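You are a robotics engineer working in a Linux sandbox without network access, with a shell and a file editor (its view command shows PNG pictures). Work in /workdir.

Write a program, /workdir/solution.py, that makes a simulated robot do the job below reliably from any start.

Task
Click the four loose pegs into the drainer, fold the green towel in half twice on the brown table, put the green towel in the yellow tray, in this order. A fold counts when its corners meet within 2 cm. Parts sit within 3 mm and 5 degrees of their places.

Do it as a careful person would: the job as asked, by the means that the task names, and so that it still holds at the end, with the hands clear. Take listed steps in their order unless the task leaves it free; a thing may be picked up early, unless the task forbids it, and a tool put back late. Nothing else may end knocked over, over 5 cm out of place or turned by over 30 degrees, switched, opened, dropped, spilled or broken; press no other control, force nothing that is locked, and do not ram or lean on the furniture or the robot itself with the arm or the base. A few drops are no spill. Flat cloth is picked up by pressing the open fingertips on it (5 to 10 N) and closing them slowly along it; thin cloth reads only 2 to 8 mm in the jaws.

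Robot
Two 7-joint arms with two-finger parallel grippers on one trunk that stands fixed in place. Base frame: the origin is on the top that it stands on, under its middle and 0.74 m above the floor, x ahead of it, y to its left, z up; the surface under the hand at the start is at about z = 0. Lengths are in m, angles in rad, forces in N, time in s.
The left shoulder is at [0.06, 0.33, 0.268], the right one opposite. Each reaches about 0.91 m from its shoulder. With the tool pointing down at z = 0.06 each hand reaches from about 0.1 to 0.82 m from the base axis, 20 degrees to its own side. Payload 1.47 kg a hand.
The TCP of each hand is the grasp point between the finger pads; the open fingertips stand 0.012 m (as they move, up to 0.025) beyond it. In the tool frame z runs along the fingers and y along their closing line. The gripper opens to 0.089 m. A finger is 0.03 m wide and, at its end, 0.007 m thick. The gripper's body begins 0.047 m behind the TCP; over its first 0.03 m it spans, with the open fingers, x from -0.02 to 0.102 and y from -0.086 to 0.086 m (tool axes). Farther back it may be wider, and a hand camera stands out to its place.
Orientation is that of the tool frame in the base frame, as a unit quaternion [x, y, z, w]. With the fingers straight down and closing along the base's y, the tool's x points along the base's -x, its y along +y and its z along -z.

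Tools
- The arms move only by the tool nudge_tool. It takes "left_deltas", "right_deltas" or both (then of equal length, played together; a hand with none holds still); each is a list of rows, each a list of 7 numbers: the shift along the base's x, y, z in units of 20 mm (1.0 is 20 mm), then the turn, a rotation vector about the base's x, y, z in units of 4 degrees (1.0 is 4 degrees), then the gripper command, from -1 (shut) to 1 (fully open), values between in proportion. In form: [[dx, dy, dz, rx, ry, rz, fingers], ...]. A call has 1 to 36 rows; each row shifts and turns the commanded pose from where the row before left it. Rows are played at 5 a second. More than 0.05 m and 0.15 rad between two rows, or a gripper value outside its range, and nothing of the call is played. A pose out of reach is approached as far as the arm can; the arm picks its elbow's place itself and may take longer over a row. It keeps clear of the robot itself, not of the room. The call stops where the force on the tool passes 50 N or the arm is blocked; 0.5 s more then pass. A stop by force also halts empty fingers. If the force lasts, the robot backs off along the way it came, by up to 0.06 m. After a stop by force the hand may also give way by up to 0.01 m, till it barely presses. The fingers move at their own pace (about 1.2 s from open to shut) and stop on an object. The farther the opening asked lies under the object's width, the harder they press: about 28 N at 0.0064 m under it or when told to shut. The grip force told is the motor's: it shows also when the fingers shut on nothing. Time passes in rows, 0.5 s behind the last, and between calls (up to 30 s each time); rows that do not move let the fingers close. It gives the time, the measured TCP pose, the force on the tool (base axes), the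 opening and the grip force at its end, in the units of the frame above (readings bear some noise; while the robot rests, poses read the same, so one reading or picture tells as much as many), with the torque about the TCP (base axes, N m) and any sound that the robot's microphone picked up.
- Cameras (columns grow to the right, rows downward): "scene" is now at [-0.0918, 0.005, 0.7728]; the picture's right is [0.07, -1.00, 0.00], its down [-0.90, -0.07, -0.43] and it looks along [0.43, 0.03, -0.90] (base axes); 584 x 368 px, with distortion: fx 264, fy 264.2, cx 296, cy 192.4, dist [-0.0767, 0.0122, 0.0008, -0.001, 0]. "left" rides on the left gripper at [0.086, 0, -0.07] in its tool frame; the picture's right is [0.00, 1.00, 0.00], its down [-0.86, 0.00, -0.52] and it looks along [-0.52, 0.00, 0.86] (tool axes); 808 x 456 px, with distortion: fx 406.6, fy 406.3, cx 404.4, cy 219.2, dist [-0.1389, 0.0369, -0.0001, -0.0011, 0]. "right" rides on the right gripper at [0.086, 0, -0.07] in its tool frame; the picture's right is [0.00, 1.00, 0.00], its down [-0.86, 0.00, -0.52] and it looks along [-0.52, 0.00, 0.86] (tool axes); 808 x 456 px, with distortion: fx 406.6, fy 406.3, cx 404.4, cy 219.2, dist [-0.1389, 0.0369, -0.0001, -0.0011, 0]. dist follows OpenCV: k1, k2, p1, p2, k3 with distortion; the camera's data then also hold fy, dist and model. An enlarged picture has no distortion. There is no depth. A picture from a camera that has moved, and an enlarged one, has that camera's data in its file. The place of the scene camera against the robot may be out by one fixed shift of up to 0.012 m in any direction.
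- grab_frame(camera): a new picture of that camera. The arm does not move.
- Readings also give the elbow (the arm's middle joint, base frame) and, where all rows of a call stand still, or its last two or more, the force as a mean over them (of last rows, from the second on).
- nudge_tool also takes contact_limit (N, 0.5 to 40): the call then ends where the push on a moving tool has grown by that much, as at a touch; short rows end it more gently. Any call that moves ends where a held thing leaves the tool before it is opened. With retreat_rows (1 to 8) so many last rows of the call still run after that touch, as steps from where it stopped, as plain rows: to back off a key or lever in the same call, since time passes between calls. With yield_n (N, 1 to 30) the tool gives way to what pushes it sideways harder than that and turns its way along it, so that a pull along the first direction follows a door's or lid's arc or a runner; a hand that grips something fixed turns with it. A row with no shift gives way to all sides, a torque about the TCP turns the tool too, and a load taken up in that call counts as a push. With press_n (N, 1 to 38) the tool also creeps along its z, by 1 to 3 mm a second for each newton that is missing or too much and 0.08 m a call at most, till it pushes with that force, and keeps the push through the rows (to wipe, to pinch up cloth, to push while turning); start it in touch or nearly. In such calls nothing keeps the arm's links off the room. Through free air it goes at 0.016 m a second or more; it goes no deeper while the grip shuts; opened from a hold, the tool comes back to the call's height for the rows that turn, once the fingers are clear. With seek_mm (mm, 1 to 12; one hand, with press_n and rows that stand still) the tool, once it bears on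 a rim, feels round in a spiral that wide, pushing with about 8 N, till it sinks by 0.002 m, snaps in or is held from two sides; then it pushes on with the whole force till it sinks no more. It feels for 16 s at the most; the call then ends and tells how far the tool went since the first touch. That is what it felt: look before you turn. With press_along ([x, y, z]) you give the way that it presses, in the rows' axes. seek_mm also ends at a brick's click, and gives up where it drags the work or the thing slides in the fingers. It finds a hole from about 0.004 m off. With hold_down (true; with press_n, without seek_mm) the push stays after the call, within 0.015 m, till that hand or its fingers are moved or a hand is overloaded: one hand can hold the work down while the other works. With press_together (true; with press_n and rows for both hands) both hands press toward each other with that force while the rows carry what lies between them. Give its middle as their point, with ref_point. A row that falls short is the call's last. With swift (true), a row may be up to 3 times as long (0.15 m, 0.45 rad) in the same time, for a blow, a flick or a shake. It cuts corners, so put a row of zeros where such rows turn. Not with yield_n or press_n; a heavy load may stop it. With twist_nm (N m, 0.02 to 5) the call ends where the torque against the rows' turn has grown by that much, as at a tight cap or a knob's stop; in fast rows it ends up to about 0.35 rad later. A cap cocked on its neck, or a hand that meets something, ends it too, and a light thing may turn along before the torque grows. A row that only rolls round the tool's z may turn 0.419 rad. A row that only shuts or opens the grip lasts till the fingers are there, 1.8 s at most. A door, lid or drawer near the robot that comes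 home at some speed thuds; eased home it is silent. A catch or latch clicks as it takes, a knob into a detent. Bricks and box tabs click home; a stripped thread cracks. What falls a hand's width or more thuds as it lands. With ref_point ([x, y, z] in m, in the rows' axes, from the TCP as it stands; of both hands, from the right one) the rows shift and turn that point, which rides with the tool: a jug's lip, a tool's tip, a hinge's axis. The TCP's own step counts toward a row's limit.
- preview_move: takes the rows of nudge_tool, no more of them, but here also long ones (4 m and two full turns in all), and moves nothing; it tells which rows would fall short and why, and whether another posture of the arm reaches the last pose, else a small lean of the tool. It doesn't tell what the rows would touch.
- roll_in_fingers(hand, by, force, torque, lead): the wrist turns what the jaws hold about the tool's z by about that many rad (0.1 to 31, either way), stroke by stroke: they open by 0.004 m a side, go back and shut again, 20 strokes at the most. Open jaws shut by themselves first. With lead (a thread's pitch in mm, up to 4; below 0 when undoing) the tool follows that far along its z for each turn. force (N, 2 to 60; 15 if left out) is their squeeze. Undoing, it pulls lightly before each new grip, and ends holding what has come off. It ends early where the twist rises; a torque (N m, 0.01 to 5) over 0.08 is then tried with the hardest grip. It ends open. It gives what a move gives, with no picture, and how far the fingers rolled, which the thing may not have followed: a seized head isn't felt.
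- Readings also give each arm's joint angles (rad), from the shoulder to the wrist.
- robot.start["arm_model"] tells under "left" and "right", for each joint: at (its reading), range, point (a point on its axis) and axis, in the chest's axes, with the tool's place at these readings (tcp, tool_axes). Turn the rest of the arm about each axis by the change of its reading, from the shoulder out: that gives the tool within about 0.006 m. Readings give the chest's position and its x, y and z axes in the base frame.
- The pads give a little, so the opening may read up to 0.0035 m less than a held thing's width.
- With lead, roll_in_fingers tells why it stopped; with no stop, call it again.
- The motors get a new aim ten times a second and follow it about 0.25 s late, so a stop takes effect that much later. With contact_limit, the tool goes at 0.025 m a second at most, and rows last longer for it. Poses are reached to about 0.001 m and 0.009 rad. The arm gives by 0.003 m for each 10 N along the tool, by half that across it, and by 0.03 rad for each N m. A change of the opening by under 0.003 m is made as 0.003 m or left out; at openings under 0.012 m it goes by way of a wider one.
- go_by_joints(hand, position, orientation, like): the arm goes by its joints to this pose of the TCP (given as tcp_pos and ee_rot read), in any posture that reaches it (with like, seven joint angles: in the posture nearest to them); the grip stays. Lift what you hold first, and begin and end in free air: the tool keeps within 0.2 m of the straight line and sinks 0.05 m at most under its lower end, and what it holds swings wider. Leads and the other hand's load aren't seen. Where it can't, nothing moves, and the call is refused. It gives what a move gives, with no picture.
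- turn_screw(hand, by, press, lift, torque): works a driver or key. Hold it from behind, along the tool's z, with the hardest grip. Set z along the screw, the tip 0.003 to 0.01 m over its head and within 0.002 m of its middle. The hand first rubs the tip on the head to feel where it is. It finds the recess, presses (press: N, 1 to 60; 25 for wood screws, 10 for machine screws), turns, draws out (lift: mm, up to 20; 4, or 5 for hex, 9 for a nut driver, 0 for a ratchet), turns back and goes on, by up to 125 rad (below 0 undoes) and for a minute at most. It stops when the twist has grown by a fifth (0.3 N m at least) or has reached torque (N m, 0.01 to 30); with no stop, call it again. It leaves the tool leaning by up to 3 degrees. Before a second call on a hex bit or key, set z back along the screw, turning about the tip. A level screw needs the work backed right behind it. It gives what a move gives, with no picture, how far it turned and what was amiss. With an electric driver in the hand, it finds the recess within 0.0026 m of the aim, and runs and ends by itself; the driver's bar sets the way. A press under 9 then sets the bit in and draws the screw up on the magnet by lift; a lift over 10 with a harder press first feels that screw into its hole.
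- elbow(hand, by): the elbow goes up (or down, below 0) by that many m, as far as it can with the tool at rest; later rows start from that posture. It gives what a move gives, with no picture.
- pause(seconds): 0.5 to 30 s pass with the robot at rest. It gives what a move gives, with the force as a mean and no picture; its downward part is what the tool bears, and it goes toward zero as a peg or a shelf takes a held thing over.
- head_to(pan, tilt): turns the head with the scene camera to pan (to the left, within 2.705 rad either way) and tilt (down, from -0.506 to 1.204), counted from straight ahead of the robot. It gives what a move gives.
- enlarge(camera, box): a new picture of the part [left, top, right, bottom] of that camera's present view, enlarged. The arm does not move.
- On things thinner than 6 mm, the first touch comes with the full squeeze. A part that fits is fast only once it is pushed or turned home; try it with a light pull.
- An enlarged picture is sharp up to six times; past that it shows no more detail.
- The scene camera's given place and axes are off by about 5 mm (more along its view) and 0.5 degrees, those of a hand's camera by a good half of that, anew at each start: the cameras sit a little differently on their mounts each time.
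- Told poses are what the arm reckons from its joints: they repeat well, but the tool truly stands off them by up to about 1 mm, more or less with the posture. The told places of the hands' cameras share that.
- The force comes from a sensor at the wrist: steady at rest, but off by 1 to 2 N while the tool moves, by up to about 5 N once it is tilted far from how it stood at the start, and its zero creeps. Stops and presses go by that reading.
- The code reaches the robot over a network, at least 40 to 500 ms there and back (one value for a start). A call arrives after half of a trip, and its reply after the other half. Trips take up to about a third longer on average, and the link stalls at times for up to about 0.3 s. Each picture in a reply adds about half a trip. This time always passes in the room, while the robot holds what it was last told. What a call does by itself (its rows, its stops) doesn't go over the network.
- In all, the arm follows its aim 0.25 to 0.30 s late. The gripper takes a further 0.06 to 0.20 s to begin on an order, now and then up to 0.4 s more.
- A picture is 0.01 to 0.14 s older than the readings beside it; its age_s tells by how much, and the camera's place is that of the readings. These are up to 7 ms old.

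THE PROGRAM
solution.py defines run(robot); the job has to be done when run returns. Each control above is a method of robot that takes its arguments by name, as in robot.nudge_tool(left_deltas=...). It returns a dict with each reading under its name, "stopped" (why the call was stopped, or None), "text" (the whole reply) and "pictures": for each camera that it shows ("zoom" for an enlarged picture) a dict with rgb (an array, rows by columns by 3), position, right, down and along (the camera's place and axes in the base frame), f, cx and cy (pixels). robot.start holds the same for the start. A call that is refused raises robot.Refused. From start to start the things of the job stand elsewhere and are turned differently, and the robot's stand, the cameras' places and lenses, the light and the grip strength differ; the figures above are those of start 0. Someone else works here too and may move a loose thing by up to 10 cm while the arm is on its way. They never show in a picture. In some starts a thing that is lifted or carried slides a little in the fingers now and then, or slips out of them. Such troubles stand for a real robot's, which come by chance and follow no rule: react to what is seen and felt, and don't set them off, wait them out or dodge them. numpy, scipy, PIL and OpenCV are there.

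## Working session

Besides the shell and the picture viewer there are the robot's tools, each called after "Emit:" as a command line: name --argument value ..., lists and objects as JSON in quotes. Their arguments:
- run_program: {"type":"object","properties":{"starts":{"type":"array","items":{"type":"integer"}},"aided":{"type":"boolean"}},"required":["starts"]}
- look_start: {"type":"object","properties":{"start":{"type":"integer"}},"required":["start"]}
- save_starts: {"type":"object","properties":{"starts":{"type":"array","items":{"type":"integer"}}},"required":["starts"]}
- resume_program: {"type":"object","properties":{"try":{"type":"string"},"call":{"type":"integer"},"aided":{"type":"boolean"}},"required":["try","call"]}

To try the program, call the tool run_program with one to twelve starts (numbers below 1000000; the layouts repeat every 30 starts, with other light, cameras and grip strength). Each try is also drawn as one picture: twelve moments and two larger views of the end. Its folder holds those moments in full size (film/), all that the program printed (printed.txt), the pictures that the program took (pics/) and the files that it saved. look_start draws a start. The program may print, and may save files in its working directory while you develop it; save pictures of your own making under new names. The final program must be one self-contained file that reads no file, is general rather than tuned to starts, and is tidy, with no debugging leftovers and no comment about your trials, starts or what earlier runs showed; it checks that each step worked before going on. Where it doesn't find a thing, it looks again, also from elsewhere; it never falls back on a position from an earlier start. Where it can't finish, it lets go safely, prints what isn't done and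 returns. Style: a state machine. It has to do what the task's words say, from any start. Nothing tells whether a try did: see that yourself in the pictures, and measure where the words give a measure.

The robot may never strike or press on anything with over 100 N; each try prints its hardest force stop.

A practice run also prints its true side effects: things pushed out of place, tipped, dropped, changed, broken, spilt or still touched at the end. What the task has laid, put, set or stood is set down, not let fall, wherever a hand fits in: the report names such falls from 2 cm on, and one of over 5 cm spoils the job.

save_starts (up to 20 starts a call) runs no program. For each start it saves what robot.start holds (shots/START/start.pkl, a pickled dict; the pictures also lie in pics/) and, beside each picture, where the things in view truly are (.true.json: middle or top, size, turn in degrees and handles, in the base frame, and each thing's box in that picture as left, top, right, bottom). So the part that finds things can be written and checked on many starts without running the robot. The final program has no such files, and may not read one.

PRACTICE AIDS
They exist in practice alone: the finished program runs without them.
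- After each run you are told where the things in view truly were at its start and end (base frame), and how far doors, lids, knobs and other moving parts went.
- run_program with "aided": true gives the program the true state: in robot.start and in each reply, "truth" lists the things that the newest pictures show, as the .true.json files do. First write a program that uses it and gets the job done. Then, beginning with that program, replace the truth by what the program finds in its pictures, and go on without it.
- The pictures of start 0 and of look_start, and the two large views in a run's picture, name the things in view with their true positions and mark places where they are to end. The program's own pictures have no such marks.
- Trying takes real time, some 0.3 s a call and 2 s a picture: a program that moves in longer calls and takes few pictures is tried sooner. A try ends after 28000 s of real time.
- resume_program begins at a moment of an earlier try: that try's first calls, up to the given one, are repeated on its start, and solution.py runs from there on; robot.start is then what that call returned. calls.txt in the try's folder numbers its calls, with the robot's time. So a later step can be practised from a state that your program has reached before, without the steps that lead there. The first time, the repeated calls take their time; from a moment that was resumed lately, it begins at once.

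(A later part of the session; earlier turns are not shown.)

```bash
cd /workdir && cat src/58_room.py src/60_spread.py
```

```text
# ---------------------------------------------------------------- the job: room for the towel
CLEAR_Z = 0.24                      # from this height on a hand may move freely over the drainer's pegs
PATCH = np.array([0.28, 0.45])      # the free table that the towel needs
TRAY_ASIDE = 0.36                   # from the patch's middle to the tray's, which then lies lengthwise beside it
RIM_GRIP_Z, RIM_OPENING = 0.036, 0.026
MAST = Box(np.zeros(2), 0.0, np.array([0.15, 0.08]))


def spread_over(box):
    return box.place(box.size * np.array(list(itertools.product(np.linspace(-0.5, 0.5, 13), repeat=2))))


def tray_way(start, goal):
    """The tray's places from start to goal; it turns while it is farthest from the arms' bases."""
    bend = (goal.centre[0], start.centre[1]) if goal.centre[0] > start.centre[0] else (start.centre[0], goal.centre[1])
    stops = np.array([(*start.centre, start.yaw), (*bend, min(start, goal, key=lambda box: box.centre[0]).yaw),
                      (*goal.centre, goal.yaw)])
    places = np.array([np.interp(np.linspace(0, 2, 13), range(3), part) for part in stops.T]).T
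    return [Box(place[:2], place[2], TRAY_SIZE) for place in places]


def turned_like(box, other):
    """The same rectangle, its yaw counted within a quarter turn of another's."""
    return box._replace(yaw=other.yaw + wrap(2 * (box.yaw - other.yaw)) / 2)


class RoomMaker(Worker):
    """Chooses a free patch of table for the towel; slides the tray next to it and, later, back."""

    def __init__(self, robot):
        super().__init__(robot)
        self.far, self.mid = 0.44, 0.0      # the middle of the patch's far edge
        self.tray_home = self.tray_aside = None

    def spot(self, ahead, left, z):
        """A place counted from the middle of the patch's far edge."""
        return np.array([self.far + ahead, self.mid + left, z])

    def move_over(self, goals, opening=None):
        """Takes empty hands over everything on the table to poses or, where these are low, to above them."""
        arms = self.arms
        goals = {hand: easy(hand, at(goal.p, max(goal.p[2], CLEAR_Z)), goal.az) for hand, goal in goals.items()}
        lifts = {hand: [easy(hand, at(arms.place(hand), CLEAR_Z), arms.pose(hand).az)]
                 for hand in goals if arms.place(hand)[2] < CLEAR_Z - 0.01}
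        if lifts:
            arms.raise_elbows()
            arms.travel(lifts, slack=0.02)
        for hand, goal in goals.items():
            if distance(arms.place(hand), goal.p) > 0.01 or abs(wrap(arms.pose(hand).az - goal.az)) > 0.05:
                arms.take_posture(hand, goal)
            if opening is not None and arms.asked[hand] != opening:
                arms.grip({hand: opening})

    def park(self, *hands):
        """Takes empty hands up and out of the head's view of the patch."""
        self.move_over({hand: Pose(np.array([0.36, SIDE[hand] * max(SIDE[hand] * self.mid + 0.38, 0.22), 0.26]), 0.0)
                        for hand in hands})

    @property
    def tray_hand(self):
        return "left" if self.tray.centre[1] > self.drainer.centre[1] else "right"

    def has_room(self, points):
        """Whether parts of a low hand may be there: clear of the drainer's pegs and of walls behind the table."""
        return (self.drainer._replace(size=RACK_SIZE).outside(points).min() > 0 and points[:, 0].max() < 0.59
                and np.abs(points[:, 1] - self.table.centre[1]).max() < TABLE_SIZE[1] / 2 + 0.05)

    def choose_patch(self):
        side, front = SIDE[self.tray_hand], self.table.centre[0] + TABLE_SIZE[0] / 2
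        self.far = min(front - 0.025, 0.46)
        fixed = np.concatenate([spread_over(box) for box in (self.drainer, self.block)])
        plans = []
        for mid in np.arange(-0.33, 0.335, 0.005):
            patch = Box(np.array([self.far - 0.11, mid]), 0.0, PATCH)
            tray = turned_like(Box(np.array([self.far - 0.092, mid + side * TRAY_ASIDE]), np.pi / 2, TRAY_SIZE), self.tray)
            if (side * (mid - self.drainer.centre[1]) > 0 and patch.outside(fixed).min() > 0
                    and self.table.outside(spread_over(tray)).max() < 0.005):
                elbow_room = min(patch.outside(spread_over(self.drainer)).min(), 0.02)
                plans.append((abs(mid) + 0.3 * distance(tray.centre, self.tray.centre) - 3 * elbow_room, mid, tray))
        if not plans:
            raise Setback("there is no room for the towel")
        _, self.mid, self.tray_aside = min(plans, key=lambda plan: plan[0])
        note("plan", self.far, self.mid, "tray", tuple(self.tray), "->", self.tray_aside.centre)

    def look_at_tray(self):
        """Finds the tray afresh with the hand's camera; gives the view."""
        hand = self.tray_hand
        for outward in (0.08, 0.14):
            place = self.tray.centre + outward * direction(radial(hand, self.tray.centre))
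            place[1] = np.clip(place[1], *(self.table.centre[1] + np.array([-0.55, 0.55])))
            self.move_over({hand: easy(hand, at(place, 0.33))}, MAX_OPENING)
            view = self.arms.look(hand)
            tray = find_tray([view], self.table)
            if tray:
                self.tray = turned_like(tray, self.tray)
                return view
        raise Setback("the tray is no longer where it was")

    def rim_grip(self, way, towel):
        """The hand's poses along the tray's way, holding the rim where the towel is not in the way."""
        hand, grips = self.tray_hand, []
        for axis, sign, share, turn in itertools.product((0, 1), (-1, 1), (-0.25, 0.0, 0.25), (-1, 1)):
            poses = [Pose(at(tray.place((TRAY_SIZE - 0.004) * np.roll((sign / 2, share), axis)), RIM_GRIP_Z),
                          tray.yaw + (axis + turn) * np.pi / 2) for tray in way]
            reaches = [distance(pose.p[:2], BASE[hand]) for pose in poses]
            twist = max(abs(wrap(pose.az - radial(hand, pose.p))) for pose in poses)
            ends = [Box(pose.p[:2], pose.az, None).place([(0.105, 0.0), (0.0, 0.07), (0.0, -0.07)]) for pose in poses]
            if 0.225 < min(reaches) and max(reaches) < 0.66 and twist < 2.4 and self.has_room(np.concatenate(ends)):
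                xy = poses[0].p[:2]
                free = np.linalg.norm(towel.outline - xy, axis=1).min() * (-1 if towel.covers(xy) else 1)
                grips.append((min(free, 0.04) - 0.01 * abs(share) - 0.002 * twist, poses))
        if not grips:
            raise Setback("the tray's rim cannot be reached")
        return max(grips, key=lambda grip: grip[0])[1]

    def slide_tray(self, goal):
        """Takes the tray by its rim and slides it to the goal, unless it stands there."""
        arms, hand = self.arms, self.tray_hand
        for _ in range(3):
            view = self.look_at_tray()
            self.tray_home = self.tray_home or self.tray
            note("tray now", self.tray.centre - goal.centre, self.tray.yaw - goal.yaw)
            if distance(self.tray.centre, goal.centre) < 0.012 and abs(self.tray.yaw - goal.yaw) < 0.06:
                return
            towel = Cloth(view, self.tray.centre - 0.24, self.tray.centre + 0.24, 0.002, z=0.012)
            first, *way = self.rim_grip(tray_way(self.tray, goal), towel)
            self.move_over({hand: first})
            arms.go(hand, raised(hand, first, 0.13), first._replace(p=at(first.p, 0.06)), opening=RIM_OPENING)
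            if not arms.go(hand, first, contact_limit=5):
                arms.grip({hand: 0.0})
                note("rim", first.p, first.az, arms.opening(hand), arms.force(hand))
                if 0.0005 < arms.opening(hand) < 0.008:
                    arms.go(hand, *(pose._replace(p=pose.p + 0.001 * UP) for pose in way), step=0.012)
                    self.tray = goal
                arms.grip({hand: RIM_OPENING})
            arms.go(hand, arms.shifted(hand, 0.1 * UP), step=0.03)
        raise Setback("the tray did not follow")

    def make_room(self):
        self.choose_patch()
        self.park(OTHER[self.tray_hand])
        self.slide_tray(self.tray_aside)
        return self.size_up
# ---------------------------------------------------------------- the job: spreading the towel
WORKTOP = ((-0.05, -0.75), (0.66, 0.75))
HOVER_Z = 0.12
HANDS_APART = 0.235         # the room that one hand needs beside the other
ASTRIDE = 0.044             # the opening from which a ridge is pinched up
NEARLY_SHUT = 0.007         # the opening at which the outer layers of a bunch can still slide out
ONE_LAYER = (0.0018, 0.003)     # the openings that a ridge of one layer gives
CORNER_GAP = 0.008          # a corner that ends farther than this from where it should is turned over
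NOSE_TURN = np.radians(40)  # between a long edge and a ridge that points at its corner
IRON_INSIDE, IRON_STROKE = 0.058, 0.07
# Trailing the towel from one hand: ahead of the patch's far edge, from its middle toward the hand's own side, height.
LANE = ((-0.03, -0.23, 0.435), (-0.12, -0.09, 0.39), (-0.15, 0.245, 0.19))
LANE_DOWN = (-0.15, 0.15, 0.05)
# Trailing the towel from both hands: ahead of the patch's far edge, and above the height where it touches down.
SPREADING = ((0.09, 0.02), (0.0, -0.03), (-0.13, -0.11), (-0.18, -0.15), (-0.2, -0.18))


def footprint(xy, az):
    """The middles and radii of discs that cover a hand as seen from above."""
    return Box(xy, az, None).place([(0.0, 0.0), (0.0, 0.035), (0.0, -0.035), (0.08, 0.0)]), np.array([0.05, 0.035, 0.035, 0.03])


class Spreader(RoomMaker):
    """The states that get the crumpled towel flat, by moving one hand after the other to its free corners."""

    def __init__(self, robot):
        super().__init__(robot)
        self.holder = None                              # the hand that took the towel last
        self.by_long_edge = False                       # whether the hands hold the two ends of a long edge
        self.left_at = None                             # where a hand let go of the towel without getting its tail
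        self.facing = dict.fromkeys(HANDS, True)        # whether a hand's camera is on the towel's side of its grip
        self.missing = dict.fromkeys(HANDS, np.inf)     # how much of the corner by a hand's grip is turned over

    def on_hem(self, hand):
        """Whether the hand took the towel at a short edge."""
        return np.isfinite(self.missing[hand])

    def turned(self, hand, place, turn, slant=0.0):
        """The hand at a place, its ridge pointing toward the other hand as far as turn allows, and back by slant."""
        az = -SIDE[hand] * (slant + (turn if self.facing[hand] else -np.pi / 2))
        return easy(hand, place, np.clip(az, *(radial(hand, place) + np.radians([-155, 155]))))

    def abreast(self, ahead, span, z):
        """Both hands side by side, turned toward each other as far as there is room between them."""
        share, ahead = np.interp(span, (0.17, 0.26), (0, 1)), min(ahead, 0.52 - self.far)
        poses = {hand: self.turned(hand, self.spot(ahead, SIDE[hand] * span / 2, z), share * np.pi / 2,
                                   share * NOSE_TURN * (self.by_long_edge and not self.on_hem(hand))) for hand in HANDS}
        return {hand: pose._replace(p=pose.p - at(TIPS * pose.lean, 0.0)) for hand, pose in poses.items()}

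    def together(self, *stages, **options):
        self.arms.raise_elbows()
        return self.arms.travel({hand: [stage[hand] for stage in stages] for hand in HANDS}, **options)

    def span(self):
        return distance(*(self.arms.place(hand) for hand in HANDS))

    def zoom_in(self, low, high):
        """The towel within these bounds, as the head sees it."""
        bounds = at(list(itertools.product(*zip(low, high))), 0.0)
        cloth = Cloth(self.arms.enlarge("scene", self.head_view, bounds, 4), low, high)
        note_truth(self.arms)
        return cloth

    def from_above(self, hand, middle=None):
        """The towel round a place, or on the patch, as an empty hand sees it from high above."""
        middle = self.spot(-0.11, 0.0, 0.0)[:2] if middle is None else middle
        place = np.array([np.clip(middle[0] + 0.12, 0.3, 0.48), middle[1] + 0.07 * SIDE[hand], 0.4])
        self.move_over({hand: Pose(place - at(0.2 * easy(hand, place).lean, 0.0), 0.0)})
        front = self.table.centre[0] + TABLE_SIZE[0] / 2
        cloth = Cloth(self.arms.look(hand), middle - (0.3, 0.36), (min(middle[0] + 0.26, front + 0.02), middle[1] + 0.36))
        note_truth(self.arms)
        return cloth

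    def find_towel(self):
        """The towel wherever on the table it lies: found by the head or by looking round, then seen from above."""
        self.park(*HANDS)
        cloth = self.zoom_in(*WORKTOP)
        if cloth.area < 0.004:
            cloth = max((Cloth(view, *WORKTOP, 0.003) for view in self.look_round()), key=lambda seen: seen.area)
            self.park(*HANDS)
        if cloth.area >= 0.004:
            middle = (cloth.outline.min(0) + cloth.outline.max(0)) / 2
            cloth = self.from_above("left" if middle[1] > 0 else "right", middle)
            self.park(*HANDS)
        if cloth.area < 0.004:
            raise Setback("the towel was not found")
        return cloth

    # pinching
    def hand_fits(self, hand, xy, az, opening):
        """Whether the hand can stand on the table there."""
        frame, other = Box(xy, az, None), self.arms.pose(OTHER[hand])
        body = frame.place([(0.105, 0.025), (0.105, -0.025), (0.0, 0.07), (0.0, -0.07), (-0.04, 0.0)])
        tips = frame.place(list(itertools.product((-0.016, 0.016), np.linspace(-1, 1, 15) * (opening / 2 + 0.008))))
        (own, radii), (others, _) = footprint(xy, az), footprint(other.p[:2], other.az)
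        between = np.linalg.norm(own[:, None] - others, axis=-1) - radii[:, None] - radii
        return (0.215 < distance(xy, BASE[hand]) < 0.70 and abs(wrap(az - radial(hand, xy))) < np.radians(160)
                and self.has_room(body) and MAST.outside(body).min() > 0.02
                and between.min() > 0.03
                and np.linalg.norm(body - BASE[OTHER[hand]], axis=1).min() > 0.11
                and self.table.outside(tips).max() < 0.012 and np.abs(self.tray.outside(tips) + 0.002).min() > 0.004
                and min(box.outside(tips).min() for box in (self.block, self.drainer)) > 0.002)

    def ridge_pose(self, hand, ridge):
        """The hand astride a ridge, its camera on the towel's side if there is room; None if it does not fit."""
        return next((Pose(at(ridge.xy, TIPS), az) for az in (ridge.az, ridge.az + np.pi)
                     if self.hand_fits(hand, ridge.xy, az, ASTRIDE)), None)

    def holds(self, hand):
        return self.arms.asked[hand] < 0.02 and self.arms.opening(hand) > 0.0012

    def check_holds(self, *hands):
        if not all(self.holds(hand) for hand in hands):
            raise Slipped("the towel slipped out")

    def let_go(self, *hands):
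        self.arms.grip({hand: ASTRIDE for hand in hands})

    def touch_down(self, hand, pose, opening):
        self.arms.go(hand, raised(hand, pose, 0.09), pose._replace(p=at(pose.p, 0.05)), step=0.03, opening=opening)
        self.arms.go(hand, pose._replace(p=at(pose.p, 0.012)), contact_limit=4, slack=0.02)

    def nip(self, poses, opening=ASTRIDE):
        """Presses the open fingertips on the cloth and closes them slowly; tells whether they all hold it."""
        arms = self.arms
        for hand, pose in poses.items():
            self.touch_down(hand, pose, opening)
        felt = [arms.place(h)[2] for h in poses]
        arms.ease_fingers(dict.fromkeys(poses, np.zeros(2)), [*np.arange(opening, 0.0115, -0.004), NEARLY_SHUT],
                          press_n=10, press_along=[0, 0, -1])
        felt += [arms.opening(h) for h in poses]
        for rise in (0.004, 0.03, 0.04):
            with contextlib.suppress(Slipped):
                arms.travel({hand: [arms.shifted(hand, rise * UP)] for hand in poses}, step=0.02, slack=0.02)
            felt += [arms.opening(h) for h in poses]
            if len(poses) > 1 or all(arms.opening(hand) < NEARLY_SHUT + 0.001 for hand in poses):
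                break
        arms.grip(dict.fromkeys(poses, 0.0))
        note("nipped", list(poses), felt, "w", [arms.opening(h) for h in poses], [arms.place(h) for h in poses])
        return all(arms.opening(hand) > ONE_LAYER[0] for hand in poses)

    def iron(self, hand, square):
        """Pins the cloth behind a turned corner and strokes the other finger out over it; tells whether it could."""
        arms, inward = self.arms, direction(square.inward)
        xy = square.tip + IRON_INSIDE * inward
        for az in sorted(square.inward + np.array([-0.5, 0.5]) * np.pi, key=lambda az: abs(wrap(az - arms.pose(hand).az))):
            if self.hand_fits(hand, xy - IRON_STROKE / 2 * inward, az, IRON_STROKE):
                pose = Pose(at(xy, TIPS), az, -np.radians(3) * inward)
                arms.go(hand, raised(hand, pose, arms.place(hand)[2]), opening=0.0, slack=0.02)
                arms.grip({hand: 0.0})
                self.touch_down(hand, pose, 0.0)
                arms.ease_fingers({hand: inward}, np.linspace(0.0, IRON_STROKE, 20), press_n=7, press_along=[0, 0, -1])
                arms.go(hand, arms.shifted(hand, 0.02 * UP), step=0.01, slack=0.02)
                arms.go(hand, raised(hand, pose, HOVER_Z), step=0.03, slack=0.02)
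                note("ironed", hand)
                return True
        return False

    def close_look(self, hand, cloth, corner, opening):
        """Hovers over a corner's ridge; gives the towel and that corner as seen from there, None if it isn't."""
        arms, pose = self.arms, self.ridge_pose(hand, cloth.ridge(corner))
        if pose is None:
            return cloth, None
        if distance(arms.place(hand)[:2], pose.p[:2]) > 0.06:
            self.move_over({hand: pose})
        arms.go(hand, raised(hand, pose, HOVER_Z), opening=opening, slack=0.02)
        cloth = cloth_near(arms.look(hand), corner.tip, 0.11)
        near = [c for c in cloth.corners() if distance(c.tip, corner.tip) < 0.045 and abs(wrap(c.inward - corner.inward)) < 1]
        corner = min(near, key=lambda c: distance(c.tip, corner.tip) + 0.01 * c.angle, default=None)
        note("corner", hand, corner and tuple(corner), corner and cloth.ridge(corner)[:2], corner and cloth.missing(cloth.ridge(corner)), true_near(corner))
        return cloth, corner

    def pinch(self, hand, cloth, corner, hem_only=False):
        """Pinches the towel near a corner after a close look at it, wider after a miss; tells whether it holds."""
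        arms = self.arms
        for opening in (ASTRIDE, ASTRIDE + 0.008, ASTRIDE + 0.016):
            cloth, corner = self.close_look(hand, cloth, corner, opening)
            ridge = corner and cloth.ridge(corner)
            if opening == ASTRIDE and ridge and CORNER_GAP < cloth.missing(ridge) < np.inf and self.iron(hand, ridge.square):
                cloth, corner = self.close_look(hand, cloth, corner, opening)
                ridge = corner and cloth.ridge(corner)
            pose = ridge and (ridge.square or not hem_only) and self.ridge_pose(hand, ridge)
            if not (pose and arms.reachable({hand: [raised(hand, pose, 0.08), pose]})):
                break
            if self.nip({hand: pose}, opening):
                self.holder, self.facing[hand], self.by_long_edge = hand, pose.az == ridge.az, False
                self.missing[hand] = cloth.missing(ridge) + HEM_ALONG * (arms.opening(hand) > ONE_LAYER[1])
                return True
            self.let_go(hand)
        self.park(hand)
        return False

    def ear(self, cloth, picker, held):
        """The free corner, within the picker's reach, that a long edge lying on top joins to the place held; or None."""
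        ears = []
        for corner in cloth.corners():
            ridge = cloth.hem_ridge(corner)
            if ridge and SIDE[picker] * (ridge.xy[1] - held[1]) > 0.18 and self.ridge_pose(picker, ridge):
                line = Box((ridge.xy + held) / 2, heading(held - ridge.xy), np.array([distance(ridge.xy, held), 0.09]))
                run, agreement = cloth.stripe_run(line)
                joined_up, aim = agreement * np.cos(2 * (run - line.yaw)), abs(wrap(ridge.az - line.yaw))
                note("ear", picker, corner.tip, line.size[0], joined_up, aim, true_near(corner))
                if 0.27 < line.size[0] < 0.39 and joined_up > 0.45 and aim < 0.35:
                    ears.append((joined_up - aim - 0.2 * corner.angle, corner))
        return max(ears, key=lambda ear: ear[0])[1] if ears else None

    def second_corner(self, cloth, picker, ridge):
        """Another free corner on the picker's side of a ridge, not on the same short edge; or None."""
        for corner in cloth.corners():
            other = cloth.hem_ridge(corner)
            if (other and SIDE[picker] * (other.xy[1] - ridge.xy[1]) > 0.05 and abs(wrap(other.az - ridge.az)) > 1
                    and SIDE[picker] * (corner.tip[1] - self.mid) > HANDS_APART - PATCH[1] / 2
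                    and self.ridge_pose(picker, other)):
                return corner
        return None

    # states
    def take_corner(self, cloth, single=False):
        """Takes the towel, as it lies, by two free corners if it can, else by one corner, an end or its middle."""
        arms, choices, left_at, self.left_at = self.arms, [], self.left_at, None
        for corner, hand in itertools.product(cloth.corners(), HANDS):
            ridge = cloth.ridge(corner)
            if self.ridge_pose(hand, ridge):
                ear = None if single else self.ear(cloth, OTHER[hand], ridge.xy)
                second = ear or (self.second_corner(cloth, OTHER[hand], ridge) if ridge.square and not single else None)
                if ridge.square:
                    outward = SIDE[hand] * across(direction(ridge.az)) @ (corner.tip - ridge.xy) > 0
                    merit = 3 + 8 * (corner.tip[0] - self.far) + (2.5 if ear else 1.5 if second else 0.6 * outward)
                else:
                    merit = 4.3 if ear else 4 * distance(corner.tip, cloth.outline.mean(0))
                if left_at is not None:
                    merit += 12 * distance(corner.tip, left_at)
                choices.append((merit - 0.15 * corner.angle + 3 * SIDE[hand] * self.mid - 0.3 * distance(corner.tip, BASE[hand]),
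                                hand, corner, second, bool(ear)))
        for _, hand, corner, second, long_edge in sorted(choices, key=lambda choice: -choice[0])[:4]:
            if not self.pinch(hand, cloth, corner):
                continue
            if not (long_edge or second and self.on_hem(hand)):
                return self.take_tail
            aside = HANDS_APART - SIDE[hand] * (arms.place(hand)[1] - second.tip[1])
            note("second", second.tip, long_edge, aside)
            if aside > 0:
                arms.go(hand, arms.shifted(hand, aside * np.array([-0.4, SIDE[hand], 0.0])), step=0.02, slack=0.02)
            if not self.pinch(OTHER[hand], cloth, second, hem_only=True):
                return self.take_tail
            self.by_long_edge = long_edge
            return self.open_up
        return self.take_middle(cloth)

    def take_middle(self, cloth):
        depth = cv2.distanceTransform(cloth.mask, cv2.DIST_L2, 3)
        for xy, hand in itertools.product(cloth.grid.place(peaks(depth, 10, 6)), HANDS):
            pose = self.ridge_pose(hand, Ridge(xy, radial(hand, xy)))
            if pose:
                self.move_over({hand: pose})
                if self.nip({hand: pose}, ASTRIDE + 0.016):
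                    self.holder, self.facing[hand], self.missing[hand] = hand, True, np.inf
                    return self.take_tail
                self.let_go(hand)
                self.park(hand)
        raise Setback("the towel could not be pinched")

    def in_lane(self, hand, ahead, along, z, turn=np.pi / 4):
        """A pose over the lane that crosses the patch toward the hand's own side; lower where it has to end early."""
        early = max(along + SIDE[hand] * self.mid - 0.485, 0.0)
        place = self.spot(ahead, (along - early) * SIDE[hand], max(z - early, min(z, 0.1)))
        place[1] = np.clip(place[1], BASE[hand][1] - 0.64, BASE[hand][1] + 0.64)
        return self.turned(hand, place, turn)

    def draw_out(self, end):
        """Lifts the towel by the one hand that holds it, and trails it on to the table along that hand's lane."""
        arms, hand = self.arms, self.holder
        self.park(OTHER[hand])
        start, lane = arms.pose(hand), [self.in_lane(hand, *point) for point in LANE[:-1]]
        arms.go(hand, easy(hand, at(start.p + (lane[0].p - start.p) / 3, max(start.p[2], 0.38)), start.az), step=0.025)
        self.check_holds(hand)
        arms.raise_elbows()
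        arms.swing_to(hand, lane[0], step=0.03, slack=0.03)
        arms.raise_elbows()
        arms.go(hand, lane[1], self.in_lane(hand, *end, turn=0.0), step=0.03)

    def take_tail(self):
        """The hanging towel ends in one of its corners: trails that on to the table and pinches it."""
        arms, holder, picker = self.arms, self.holder, OTHER[self.holder]
        self.draw_out(LANE[-1])
        self.check_holds(holder)
        cloth = self.from_above(picker)
        ends = sorted((SIDE[holder] * corner.tip[1] + 0.02 * corner.angle - 0.05 * bool(cloth.hem_ridge(corner)), k, corner)
                      for k, corner in enumerate(cloth.corners()))
        if any(self.pinch(picker, cloth, corner) for rank, _, corner in ends[:3] if rank < ends[0][0] + 0.07):
            return self.open_up
        note("no tail")
        arms.go(holder, self.in_lane(holder, *LANE_DOWN, turn=0.0), step=0.03)
        self.let_go(holder)
        self.left_at = arms.place(holder)[:2]
        return self.size_up

    def trail(self, span):
        """Lets the towel down from both hands, drawing it toward the robot so that nothing is tucked under."""
        hang = np.interp(span, (0.17, 0.28), (0.335, 0.228))
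        self.together(self.abreast(-0.03, span, hang + 0.07), self.abreast(SPREADING[0][0], span, hang + 0.055), step=0.03)
        self.together(*(self.abreast(ahead, span, hang + rise) for ahead, rise in SPREADING), step=0.022, slack=0.02)

    def open_up(self):
        """Draws the towel taut between both hands and trails it on to the patch.

        Held by opposite corners it then lies double, and the upper half's stripes lead to the hand that stays."""
        self.together(self.abreast(-0.06, np.clip(self.span(), 0.18, 0.26), 0.33), step=0.03)
        self.together(self.abreast(-0.06, 0.42, 0.33), contact_limit=2)
        note("stretch", self.span(), [self.arms.opening(h) for h in HANDS], self.facing, self.missing)
        self.check_holds(*HANDS)
        self.trail(self.span() - 0.008)
        self.check_holds(*HANDS)
        cloth = self.zoom_in(self.spot(-0.31, -0.29, 0.0)[:2], self.spot(0.1, 0.29, 0.0)[:2])
        run, _ = cloth.stripe_run(Box(self.spot(-0.12, 0.0, 0.0)[:2], 0.0, np.array([0.14, 0.3])))
        self.holder = "left" if run > np.pi / 2 else "right"
        note("tilt", np.degrees(run) - 90)
        if abs(run - np.pi / 2) > 0.1 and not self.by_long_edge:
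            return self.take_ear
        self.let_go(*HANDS)
        return self.size_up

    def take_ear(self):
        """The other hand moves to the free corner that shares a long edge with the holder's."""
        holder, picker = self.holder, OTHER[self.holder]
        self.let_go(picker)
        cloth = self.from_above(picker)
        ear = self.ear(cloth, picker, self.arms.place(holder)[:2])
        if ear and self.pinch(picker, cloth, ear, hem_only=True):
            self.by_long_edge = True
            return self.open_up
        self.let_go(holder)
        return self.size_up
```

```bash
cd /workdir && cat src/65_fold.py src/90_run.py dev/x_cloth.py
```

```text
# ---------------------------------------------------------------- the job: folding the towel
LAID_Z = 0.036
# From a hanging fold's touch-down to its place: the share of the way that is left, and the share of the height.
TRAILING = ((1.0, 1.0), (0.7, 0.87), (0.42, 0.55), (0.15, 0.16), (0.0, 0.0))
# At those stages, how much higher the hand over the tray is: it starts low, so that the rim sweeps the hems back.
OVER_RIM = (0.026, 0.0, 0.01, 0.02, 0.026, 0.026)
# The once folded towel's end is laid well over the tray's rim, then drawn back until it no longer droops.
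LAID_OVER, OVERHANG = 0.036, 0.0205
END_GRIP = 0.05             # where that end is taken, from its corners
END_OPENING, END_LEAN = 0.036, np.radians(47)
TWO_LAYERS = (0.0021, 0.004)    # the openings that it gives
STAYS = 0.150               # this much of the towel stays on the table, which brings the second fold just over the rim


def trailing(end, back, hang, drag):
    """Places for a hand that lays what hangs from it down behind itself."""
    run, top = hang - TIPS + drag, hang + 0.004
    return [at(end + run * back, top + 0.04), *(at(end + left * run * back, LAID_Z + high * (top - LAID_Z))
                                                for left, high in TRAILING)]


def pad_at(place, az, lean, toward, opening):
    """The pose that has the tip of the lower pad at that place, the fingers slanting toward a direction."""
    back, upper = at(-np.sin(lean) * toward, np.cos(lean)), at(np.cos(lean) * toward, np.sin(lean))
    reach = np.interp(opening, (0.0, 0.045, MAX_OPENING), (TIPS, 0.0215, 0.012))
    return Pose(place + reach * back + opening / 2 * upper, az, lean * toward)


class Folder(Spreader):
    """The states that fold the towel twice and lay it in the tray."""

    def __init__(self, robot):
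        super().__init__(robot)
        self.tolerance = CORNER_GAP     # how much of a corner may be missing; it grows if one will not lie flat

    def corners_whole(self):
        return max(self.missing.values()) < self.tolerance

    def look_down(self, hand, xy, az):
        above = easy(hand, at(xy, 0.175), az)
        if distance(self.arms.place(hand), above.p) > 0.04:
            self.move_over({hand: above})
        self.arms.go(hand, above, opening=ASTRIDE, slack=0.02)
        return self.arms.look(hand)

    def far_corner(self, hand, edge, outside=False):
        """A close view of the short edge on the hand's side, and its far corner as it would lie if flat, or None."""
        inward, along = -SIDE[hand] * direction(edge.yaw), across(direction(edge.yaw))
        tip = edge.centre - edge.size[0] / 2 * inward
        xy, az = (tip + 0.025 * along - 0.055 * inward, heading(-along)) if outside else (tip + 0.11 * along, heading(inward))
        cloth = cloth_near(self.look_down(hand, xy, az), tip + 0.11 * along, 0.2)
        for run, depth in ((inward, along), (along, inward)):
            tip = tip + (cloth.edge(tip, run, depth, (0.03, 0.08)) + FRINGE) * depth
        note("outside corner" if outside else "far corner", hand, tip, np.isfinite(tip).all() and (cloth.gap(tip), true_near(Corner(tip, 0, 0))))
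        return cloth, Corner(tip, heading(inward + along), np.pi / 2) if np.isfinite(tip).all() else None

    def lies_down(self, hand, edge):
        """Whether the far corner lies on the table: one that stands up looks cut off from outside."""
        cloth, corner = self.far_corner(hand, edge, outside=True)
        return corner is not None and cloth.gap(corner.tip) < self.tolerance

    def astride_middle(self, hand, edge):
        """The hand on the towel's middle line at the short edge on its side; None unless that edge lies straight."""
        inward, along = -SIDE[hand] * direction(edge.yaw), across(direction(edge.yaw))
        lies_down = self.lies_down(hand, edge)
        cloth, corner = self.far_corner(hand, edge)
        if corner and cloth.gap(corner.tip) > CORNER_GAP and self.iron(hand, corner):
            cloth, corner = self.far_corner(hand, edge)
        if corner is None:
            return None
        self.missing[hand] = max(self.missing[hand], cloth.gap(corner.tip))
        middle, runs = TOWEL[1] / 2, np.arange(0.05, 0.3, 0.002)
        inside = cloth.edge(corner.tip, along, inward, (middle - 0.02, middle + 0.02), 0.035)
        stripe = cloth.stripe(corner.tip + 0.01 * inward, along, inward, middle - 0.025, middle + 0.02)
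        depth = runs[np.argmin(cloth.profile(cloth.mask, corner.tip, along, inward, runs, (0.03, 0.045, 0.06)) > 0.5)]
        note("end", hand, corner.tip, "stripe", stripe, "depth", depth, "inside", inside)
        if not (lies_down and abs(stripe - middle) < 0.011 and depth > 0.212 and np.isfinite(inside)):
            return None
        xy = corner.tip + stripe_side(middle, stripe) * along + (inside + HEM_INSIDE) * inward
        return Pose(at(xy, TIPS), heading(inward)) if self.hand_fits(hand, xy, heading(inward), ASTRIDE) else None

    def size_up(self):
        """Looks at how the towel lies. If it is flat, both hands take its middle line; else it is spread further."""
        cloth = self.find_towel()
        patch = Grid(self.spot(-0.2, -0.19, 0.0)[:2], self.spot(0.0, 0.19, 0.0)[:2], 0.005)
        if cloth.view.sample(yellowness(cloth.view), patch.level(TRAY_RIM)).mean() > 0.03:
            raise Setback("the tray stands on the towel's patch")
        edge = cloth.far_edge()
        note("edge", tuple(edge), cloth.area, self.missing)
        flat = abs(edge.size[0] - TOWEL[0]) < 0.025 and edge.size[1] > 0.25 and cloth.area > 0.068
        if not (flat and self.corners_whole()):
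            return self.take_corner(cloth)
        self.slide_tray(self.tray_aside)
        poses = {hand: self.astride_middle(hand, edge) for hand in HANDS}
        if all(poses.values()) and self.corners_whole():
            if self.nip(poses):
                return self.fold_once
            self.let_go(*HANDS)
            return self.size_up
        self.park(*HANDS)
        turn_over = not self.corners_whole()
        self.tolerance += 0.001
        return self.take_corner(cloth, single=turn_over)

    def fold_once(self):
        """Lifts the towel by its middle line and trails it down double, one end on the tray's rim."""
        arms, side = self.arms, SIDE[self.tray_hand]
        half = np.array([0.0, self.span() / 2 + 0.0015, 0.0])
        self.together({hand: easy(hand, at(arms.place(hand), 0.18), arms.pose(hand).az) for hand in HANDS}, step=0.015)
        arms.look("left")
        end = self.tray.centre + (0.055, -side * (TRAY_SIZE[0] / 2 - LAID_OVER + HEM_INSIDE + half[1]))
        way = [{hand: easy(hand, place + SIDE[hand] * half + (hand == self.tray_hand) * higher * UP, -SIDE[hand] * np.pi / 2)
                for hand in HANDS}
               for place, higher in zip(trailing(end, direction(np.pi), TOWEL[1] / 2 + 0.013, 0.065), OVER_RIM)]
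        way = [{hand: pose._replace(p=pose.p - at(TIPS * pose.lean, 0.0)) for hand, pose in stage.items()} for stage in way]
        self.together(way[0], step=0.02)
        self.check_holds(*HANDS)
        self.together(*way[1:], step=0.012)
        self.check_holds(*HANDS)
        return self.draw_back

    def leave_fold(self, hand):
        """Opens a hand away from the fold that it holds, and lifts it off."""
        self.arms.ease_fingers({hand: direction(np.pi)}, np.linspace(0.005, 0.054, 8))
        self.arms.go(hand, self.arms.shifted(hand, 0.05 * UP), step=0.025)

    def draw_back(self):
        """The hand at the towel's other end draws it back until a finger fits under the end on the rim."""
        arms, hand, puller = self.arms, self.tray_hand, OTHER[self.tray_hand]
        toward, corner = np.array([0.0, SIDE[puller]]), arms.place(hand)[:2] - (TOWEL[1] / 2 - 0.013, 0.0)
        self.leave_fold(hand)
        for pull in (0.012, 0.003, 0.003, 0.004, 0.006):
            arms.go(puller, arms.shifted(puller, at(pull * toward, 0.0)), step=0.005)
            overhang = self.end_on_rim(corner, toward, END_GRIP, TRAY_RIM + 0.003)[2]
            note_truth(arms)
            if overhang < OVERHANG:
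                break
        self.leave_fold(puller)
        return self.fold_twice

    def lying_box(self, slack):
        """The rectangle of the folded towel's part that lies flat on the table, pointing away from the tray."""
        cloth = self.from_above(self.tray_hand, self.spot(-0.11, 0.1 * SIDE[self.tray_hand], 0.0)[:2])
        part = self.tray.outside(cloth.outline) > 0.05
        box = cloth.box(part if part.any() else slice(None), np.pi / 2)
        width = np.median(cloth.profile(cloth.mask, box.centre, direction(box.yaw), across(direction(box.yaw)),
                                        np.linspace(-0.4, 0.4, 9) * box.size[0], np.arange(-0.15, 0.15, 0.001))) * 0.3
        note("box", tuple(box), "width", width)
        if not 0.0 < width - TOWEL[1] / 2 < slack:
            raise Setback("the towel did not fold as it should")
        return box._replace(yaw=box.yaw - np.pi * (self.tray_hand == "left"))

    def find_end(self, hand, corner, inward, beside, z):
        """The place on an end of the folded towel, at height z, that lies that far beside the corner at its near edge."""
        along = across(inward) * np.sign(across(inward)[0])
        view = self.look_down(hand, corner + 0.025 * along + 0.02 * inward, heading(along))
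        side, end = (cloth_near(view, corner, 0.15, height) for height in (z / 2, z))
        corner = corner + (side.edge(corner, inward, along, (0.015, 0.055), 0.035) + FRINGE + beside) * along
        place = corner + (end.edge(corner, along, inward, (-0.035, 0.015), 0.04) + FRINGE) * inward
        note("end", hand, place)
        if np.isnan(place).any():
            raise Setback("the folded towel's end was not found")
        return place

    def rim_under(self, place, toward, beside=0.0):
        """Where the line through a place leaves the tray in that direction; it may pass that far beside the tray."""
        points = place + np.arange(-0.45, 0.1, 0.0005)[:, None] * toward
        inside = points[self.tray._replace(size=TRAY_SIZE + (0.0, 2 * beside)).outside(points) < 0]
        if not len(inside):
            raise Setback("the towel does not lie in line with the tray")
        return inside[-1]

    def end_on_rim(self, near, toward, beside, height):
        """A place on the end that overhangs the rim, beside the corner near; the rim's place there; the overhang."""
        end = self.find_end(self.tray_hand, self.rim_under(near, toward, 0.02) - 0.015 * toward, toward, beside, height)
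        rim = self.rim_under(end, toward)
        note("overhang", (rim - end) @ toward)
        if not 0.003 < (rim - end) @ toward < 0.04:
            raise Setback("the towel's end does not lie on the tray's rim")
        return end, rim, (rim - end) @ toward

    def find_overhang(self, beside, height, slack):
        """The end and the rim as end_on_rim gives them, and the way along the towel."""
        self.park(OTHER[self.tray_hand])
        box = self.lying_box(slack)
        toward = direction(box.yaw)
        corner = box.centre - box.size[1] / 2 * SIDE[self.tray_hand] * across(toward)
        return *self.end_on_rim(corner, toward, beside, height)[:2], toward

    def take_end(self, rim, toward):
        """Slips the lower finger under the end that overhangs the rim, and closes on it while lifting it."""
        arms, hand = self.arms, self.tray_hand
        start, az = rim - 0.006 * toward, heading(SIDE[hand] * across(toward))
        arms.go(hand, *(pad_at(at(start - 0.04 * toward, z), az, END_LEAN, toward, END_OPENING) for z in (0.08, 0.0135)),
                step=0.025, opening=END_OPENING)
        arms.go(hand, pad_at(at(start, 0.0135), az, END_LEAN, toward, END_OPENING), step=0.008)
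        arms.look(hand)
        arms.steer(hand, [(pad_at(at(start + 0.004 * share ** 3 * toward, 0.0135 + 0.014 * share), az, END_LEAN, toward, width), width)
                          for share, width in zip(np.linspace(0, 1, 9)[1:], np.linspace(END_OPENING, NEARLY_SHUT, 9)[1:])])
        arms.grip({hand: 0.0})
        note("end held", arms.opening(hand))
        arms.look(hand); note_truth(arms)
        self.check_holds(hand)

    def fold_twice(self):
        """Draws the towel over the rim by half, and turns that half back over on to the other end."""
        arms, hand = self.arms, self.tray_hand
        end, rim, toward = self.find_overhang(END_GRIP, TRAY_RIM + 0.003, 0.016)
        self.take_end(rim, toward)
        if not TWO_LAYERS[0] < arms.opening(hand) < TWO_LAYERS[1]:
            raise Setback("the towel's end is not held by both its layers, lying flat")
        az, depth = heading(SIDE[hand] * across(toward)), distance(end, rim)
        corner = rim + STAYS * toward - END_GRIP * SIDE[hand] * across(toward)
        pull, excess = 0.206 - depth, np.inf
        for _ in range(5):
            arms.go(hand, pad_at(at(rim - 0.9 * pull * toward, 0.026 + 0.42 * pull), az, np.radians(35), toward, 0.003), step=0.012)
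            goal = self.find_end(OTHER[hand], corner, -toward, END_GRIP, 0.003)
            before, excess = excess, (goal - rim) @ toward - STAYS
            note("excess", excess); note_truth(arms)
            if excess < 0.002 or before < 0.009:
                break
            pull += max(0.6 * (excess - 0.005), 0.005)
        self.park(OTHER[hand])
        arms.look(hand)
        self.check_holds(hand)
        toward = unit(goal - rim)
        az = heading(SIDE[hand] * across(toward))
        stop = goal - (max(excess, 0.0) + depth - 0.002) * toward
        hinge, radius = at(rim - 0.016 * toward, 0.025), TOWEL[0] / 2 - depth - 0.005
        way = [pad_at(hinge + radius * at(-np.sin(lean) * toward, np.cos(lean)), az, 0.55 * lean, toward, 0.003)
               for lean in np.radians([40, 20, 0, -20])]
        way += [pad_at(at(stop - short * toward, z), az, np.radians(lean), toward, 0.003)
                for short, z, lean in ((0.003, 0.03, -20), (0.0, 0.021, -45))]
        arms.go(hand, *way, step=0.015)
        arms.look(hand); note_truth(arms)
        self.check_holds(hand)
        arms.grip({hand: 0.014})
        arms.go(hand, arms.shifted(hand, at(0.03 * toward, 0.003)), arms.shifted(hand, at(0.04 * toward, 0.03)), step=0.008)
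        arms.look(hand); note_truth(arms)
        return self.carry

    def carry(self):
        """Takes the folded towel by its last fold and draws it over the rim into the tray."""
        arms, hand = self.arms, self.tray_hand
        end, rim, toward = self.find_overhang(TOWEL[1] / 4, TRAY_RIM + 0.008, 0.023)
        self.take_end(rim, toward)
        arms.go(hand, arms.shifted(hand, 0.008 * UP))
        back = direction(self.tray.yaw) * np.sign(direction(self.tray.yaw) @ toward)
        az, depth = heading(SIDE[hand] * across(back)), distance(end, rim)
        way = [pad_at(at(self.tray.centre + run * back, z), az, np.radians(lean), back, 0.005)
               for run, z, lean in ((0.06, 0.036, 40), (-0.03, 0.03, 40), (depth - 0.09, 0.014, 30))]
        arms.go(hand, *way, step=0.012)
        arms.look(hand); note_truth(arms)
        self.check_holds(hand)
        arms.steer(hand, [(pad_at(at(self.tray.centre + (depth - 0.09) * back, 0.014), az, np.radians(30), back, width), width)
                          for width in (0.012, 0.02, 0.028)])
        arms.go(hand, arms.shifted(hand, at(-0.014 * back, 0.006)), arms.shifted(hand, at(-0.035 * back, 0.06)), step=0.008)
        return self.check_towel

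    def check_towel(self):
        """Looks whether the towel lies in the tray, and has the size that two good folds give."""
        arms, hand = self.arms, self.tray_hand
        view = self.look_at_tray()
        cloth = cloth_near(view, self.tray.centre, 0.24, TRAY_FLOOR + 0.005)
        box = cloth.box(slice(None), self.tray.yaw)
        note("packet", tuple(box), cloth.area, self.tray.outside(cloth.outline).max()); note_truth(self.arms)
        if cloth.area < 0.015 or self.tray.outside(cloth.outline).max() > 0.005:
            raise Setback("the towel does not lie in the tray")
        if (np.abs(box.size - 2 * FRINGE - TOWEL / 2) > (0.022, 0.026)).any():
            raise Setback("the towel in the tray is not neatly folded")
        return self.towel_done

    def put_down(self):
        """After a setback: takes empty hands out of the way, lays down the towel if it is held, and lets go."""
        arms = self.arms
        holding = [hand for hand in HANDS if self.holds(hand)]
        for hand in HANDS:
            if hand not in holding:
                self.let_go(hand)
                arms.go(hand, arms.shifted(hand, (0.0, 0.04 * SIDE[hand] * (self.span() < 0.2), 0.03)), slack=1.0)
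                self.park(hand)
        if len(holding) == 2 and any(arms.place(hand)[2] > 0.13 for hand in holding):
            self.trail(min(self.span(), 0.34))
        elif len(holding) == 1 and arms.place(holding[0])[2] > 0.06:
            self.holder = holding[0]
            self.draw_out(LANE_DOWN)
        self.let_go(*HANDS)
        self.missing = dict.fromkeys(HANDS, np.inf)
        return self.make_room
# ---------------------------------------------------------------- the state machine
TIME_LIMIT, SETBACK_LIMIT = 2400.0, 14


class Job(PegWorker, Folder):
    """Each state is a method that does one step, checks it and returns the next state."""

    def __init__(self, robot):
        super().__init__(robot)
        self.undone = ["the pegs are not all clicked into the drainer", "the towel does not lie folded twice in the tray"]
        self.recovery = self.begin      # the state that follows a setback
        self.setbacks = 0

    def count_sockets(self):
        self.recovery = self.clear_peg_hand
        return super().count_sockets()

    def pegs_done(self):
        self.undone.pop(0)
        self.recovery = self.put_down
        return self.make_room

    def towel_done(self):
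        self.undone.pop(0)
        self.recovery, self.setbacks = self.tidy_up, SETBACK_LIMIT - 2
        return self.tidy_up

    def tidy_up(self):
        """Slides the tray back to where it stood, a little short of the arm's base, and takes the hands away."""
        if self.tray_home:
            home = self.tray_home
            self.slide_tray(home._replace(centre=home.centre + 0.01 * unit(home.centre - BASE[self.tray_hand])))
        self.park(*HANDS)
        return None

    def give_up(self):
        """Sets down what is held and clears away as far as that can be done."""
        set_down = self.put_peg_back if len(self.undone) == 2 and self.holds_peg() else self.put_down
        for step in (set_down, self.tidy_up):
            try:
                step()
            except Setback as setback:
                print("while clearing away:", setback)

    def work(self, state):
        start = self.arms.reading["t"]
        while state:
            self.trace(state)
            try:
                state = state()
            except Setback as setback:
                print("setback:", setback)
                note("SETBACK", setback)
                self.setbacks += 1
                state = self.recovery
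            late = state == self.size_up and self.arms.reading["t"] > start + TIME_LIMIT
            if late or self.setbacks > SETBACK_LIMIT:
                state = self.give_up()
        print("not done: " + "; ".join(self.undone) if self.undone else "done")


def run(robot):
    job = Job(robot)
    job.work(job.begin)
import time as _tm, traceback, base64; _t0=_tm.time()
RESUME=None; FORCE_REGRIP=False; P=dict(); TIME_LIMIT=640; STOP_AT=()
def _plain(v): return ('Box',tuple(v)) if isinstance(v,Box) else ('State',v.__name__) if callable(v) else v
class Dev(Job):
    def trace(self,state):
        note('state',state.__name__,int(_tm.time()-_t0))
        d={k:_plain(v) for k,v in self.__dict__.items() if k not in('arms','head_view')}
        with open('states.pkl','ab') as f: _pk.dump(dict(call=_n[2],state=state.__name__,job=d,mount=self.arms.mount,asked=dict(self.arms.asked)),f)
        if state.__name__ in('put_down','clear_peg_hand'): self.arms.look('scene'); note_truth(self.arms)
        if state.__name__=='next_peg': P['deaf']=False
        if state.__name__ in STOP_AT: raise SystemExit
    def restore(self):
        s=_pk.loads(base64.b64decode(RESUME[min(RESUME,key=lambda t:abs(t-self.arms.reading['t']))])); _n[2]=s['call']
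        self.__dict__.update({k:Box(*v[1]) if isinstance(v,tuple) and v[0]=='Box' else getattr(self,v[1]) if isinstance(v,tuple) and v[0]=='State' else v for k,v in s['job'].items()})
        self.arms.mount,self.arms.asked=s['mount'],s['asked']
        self.arms.call('pause',seconds=.5); self.head_view=self.arms.look('scene'); return getattr(self,s['state'])
DEAF=0.0
def run(robot):
    rng=np.random.default_rng(int(robot.start['pictures']['scene']['rgb'].sum()) if not RESUME else 0); P['deaf']=rng.random()<DEAF
    j=Dev(robot)
    try: j.work(j.restore() if RESUME else j.begin)
    except SystemExit: pass
    except Exception: note(traceback.format_exc())
```

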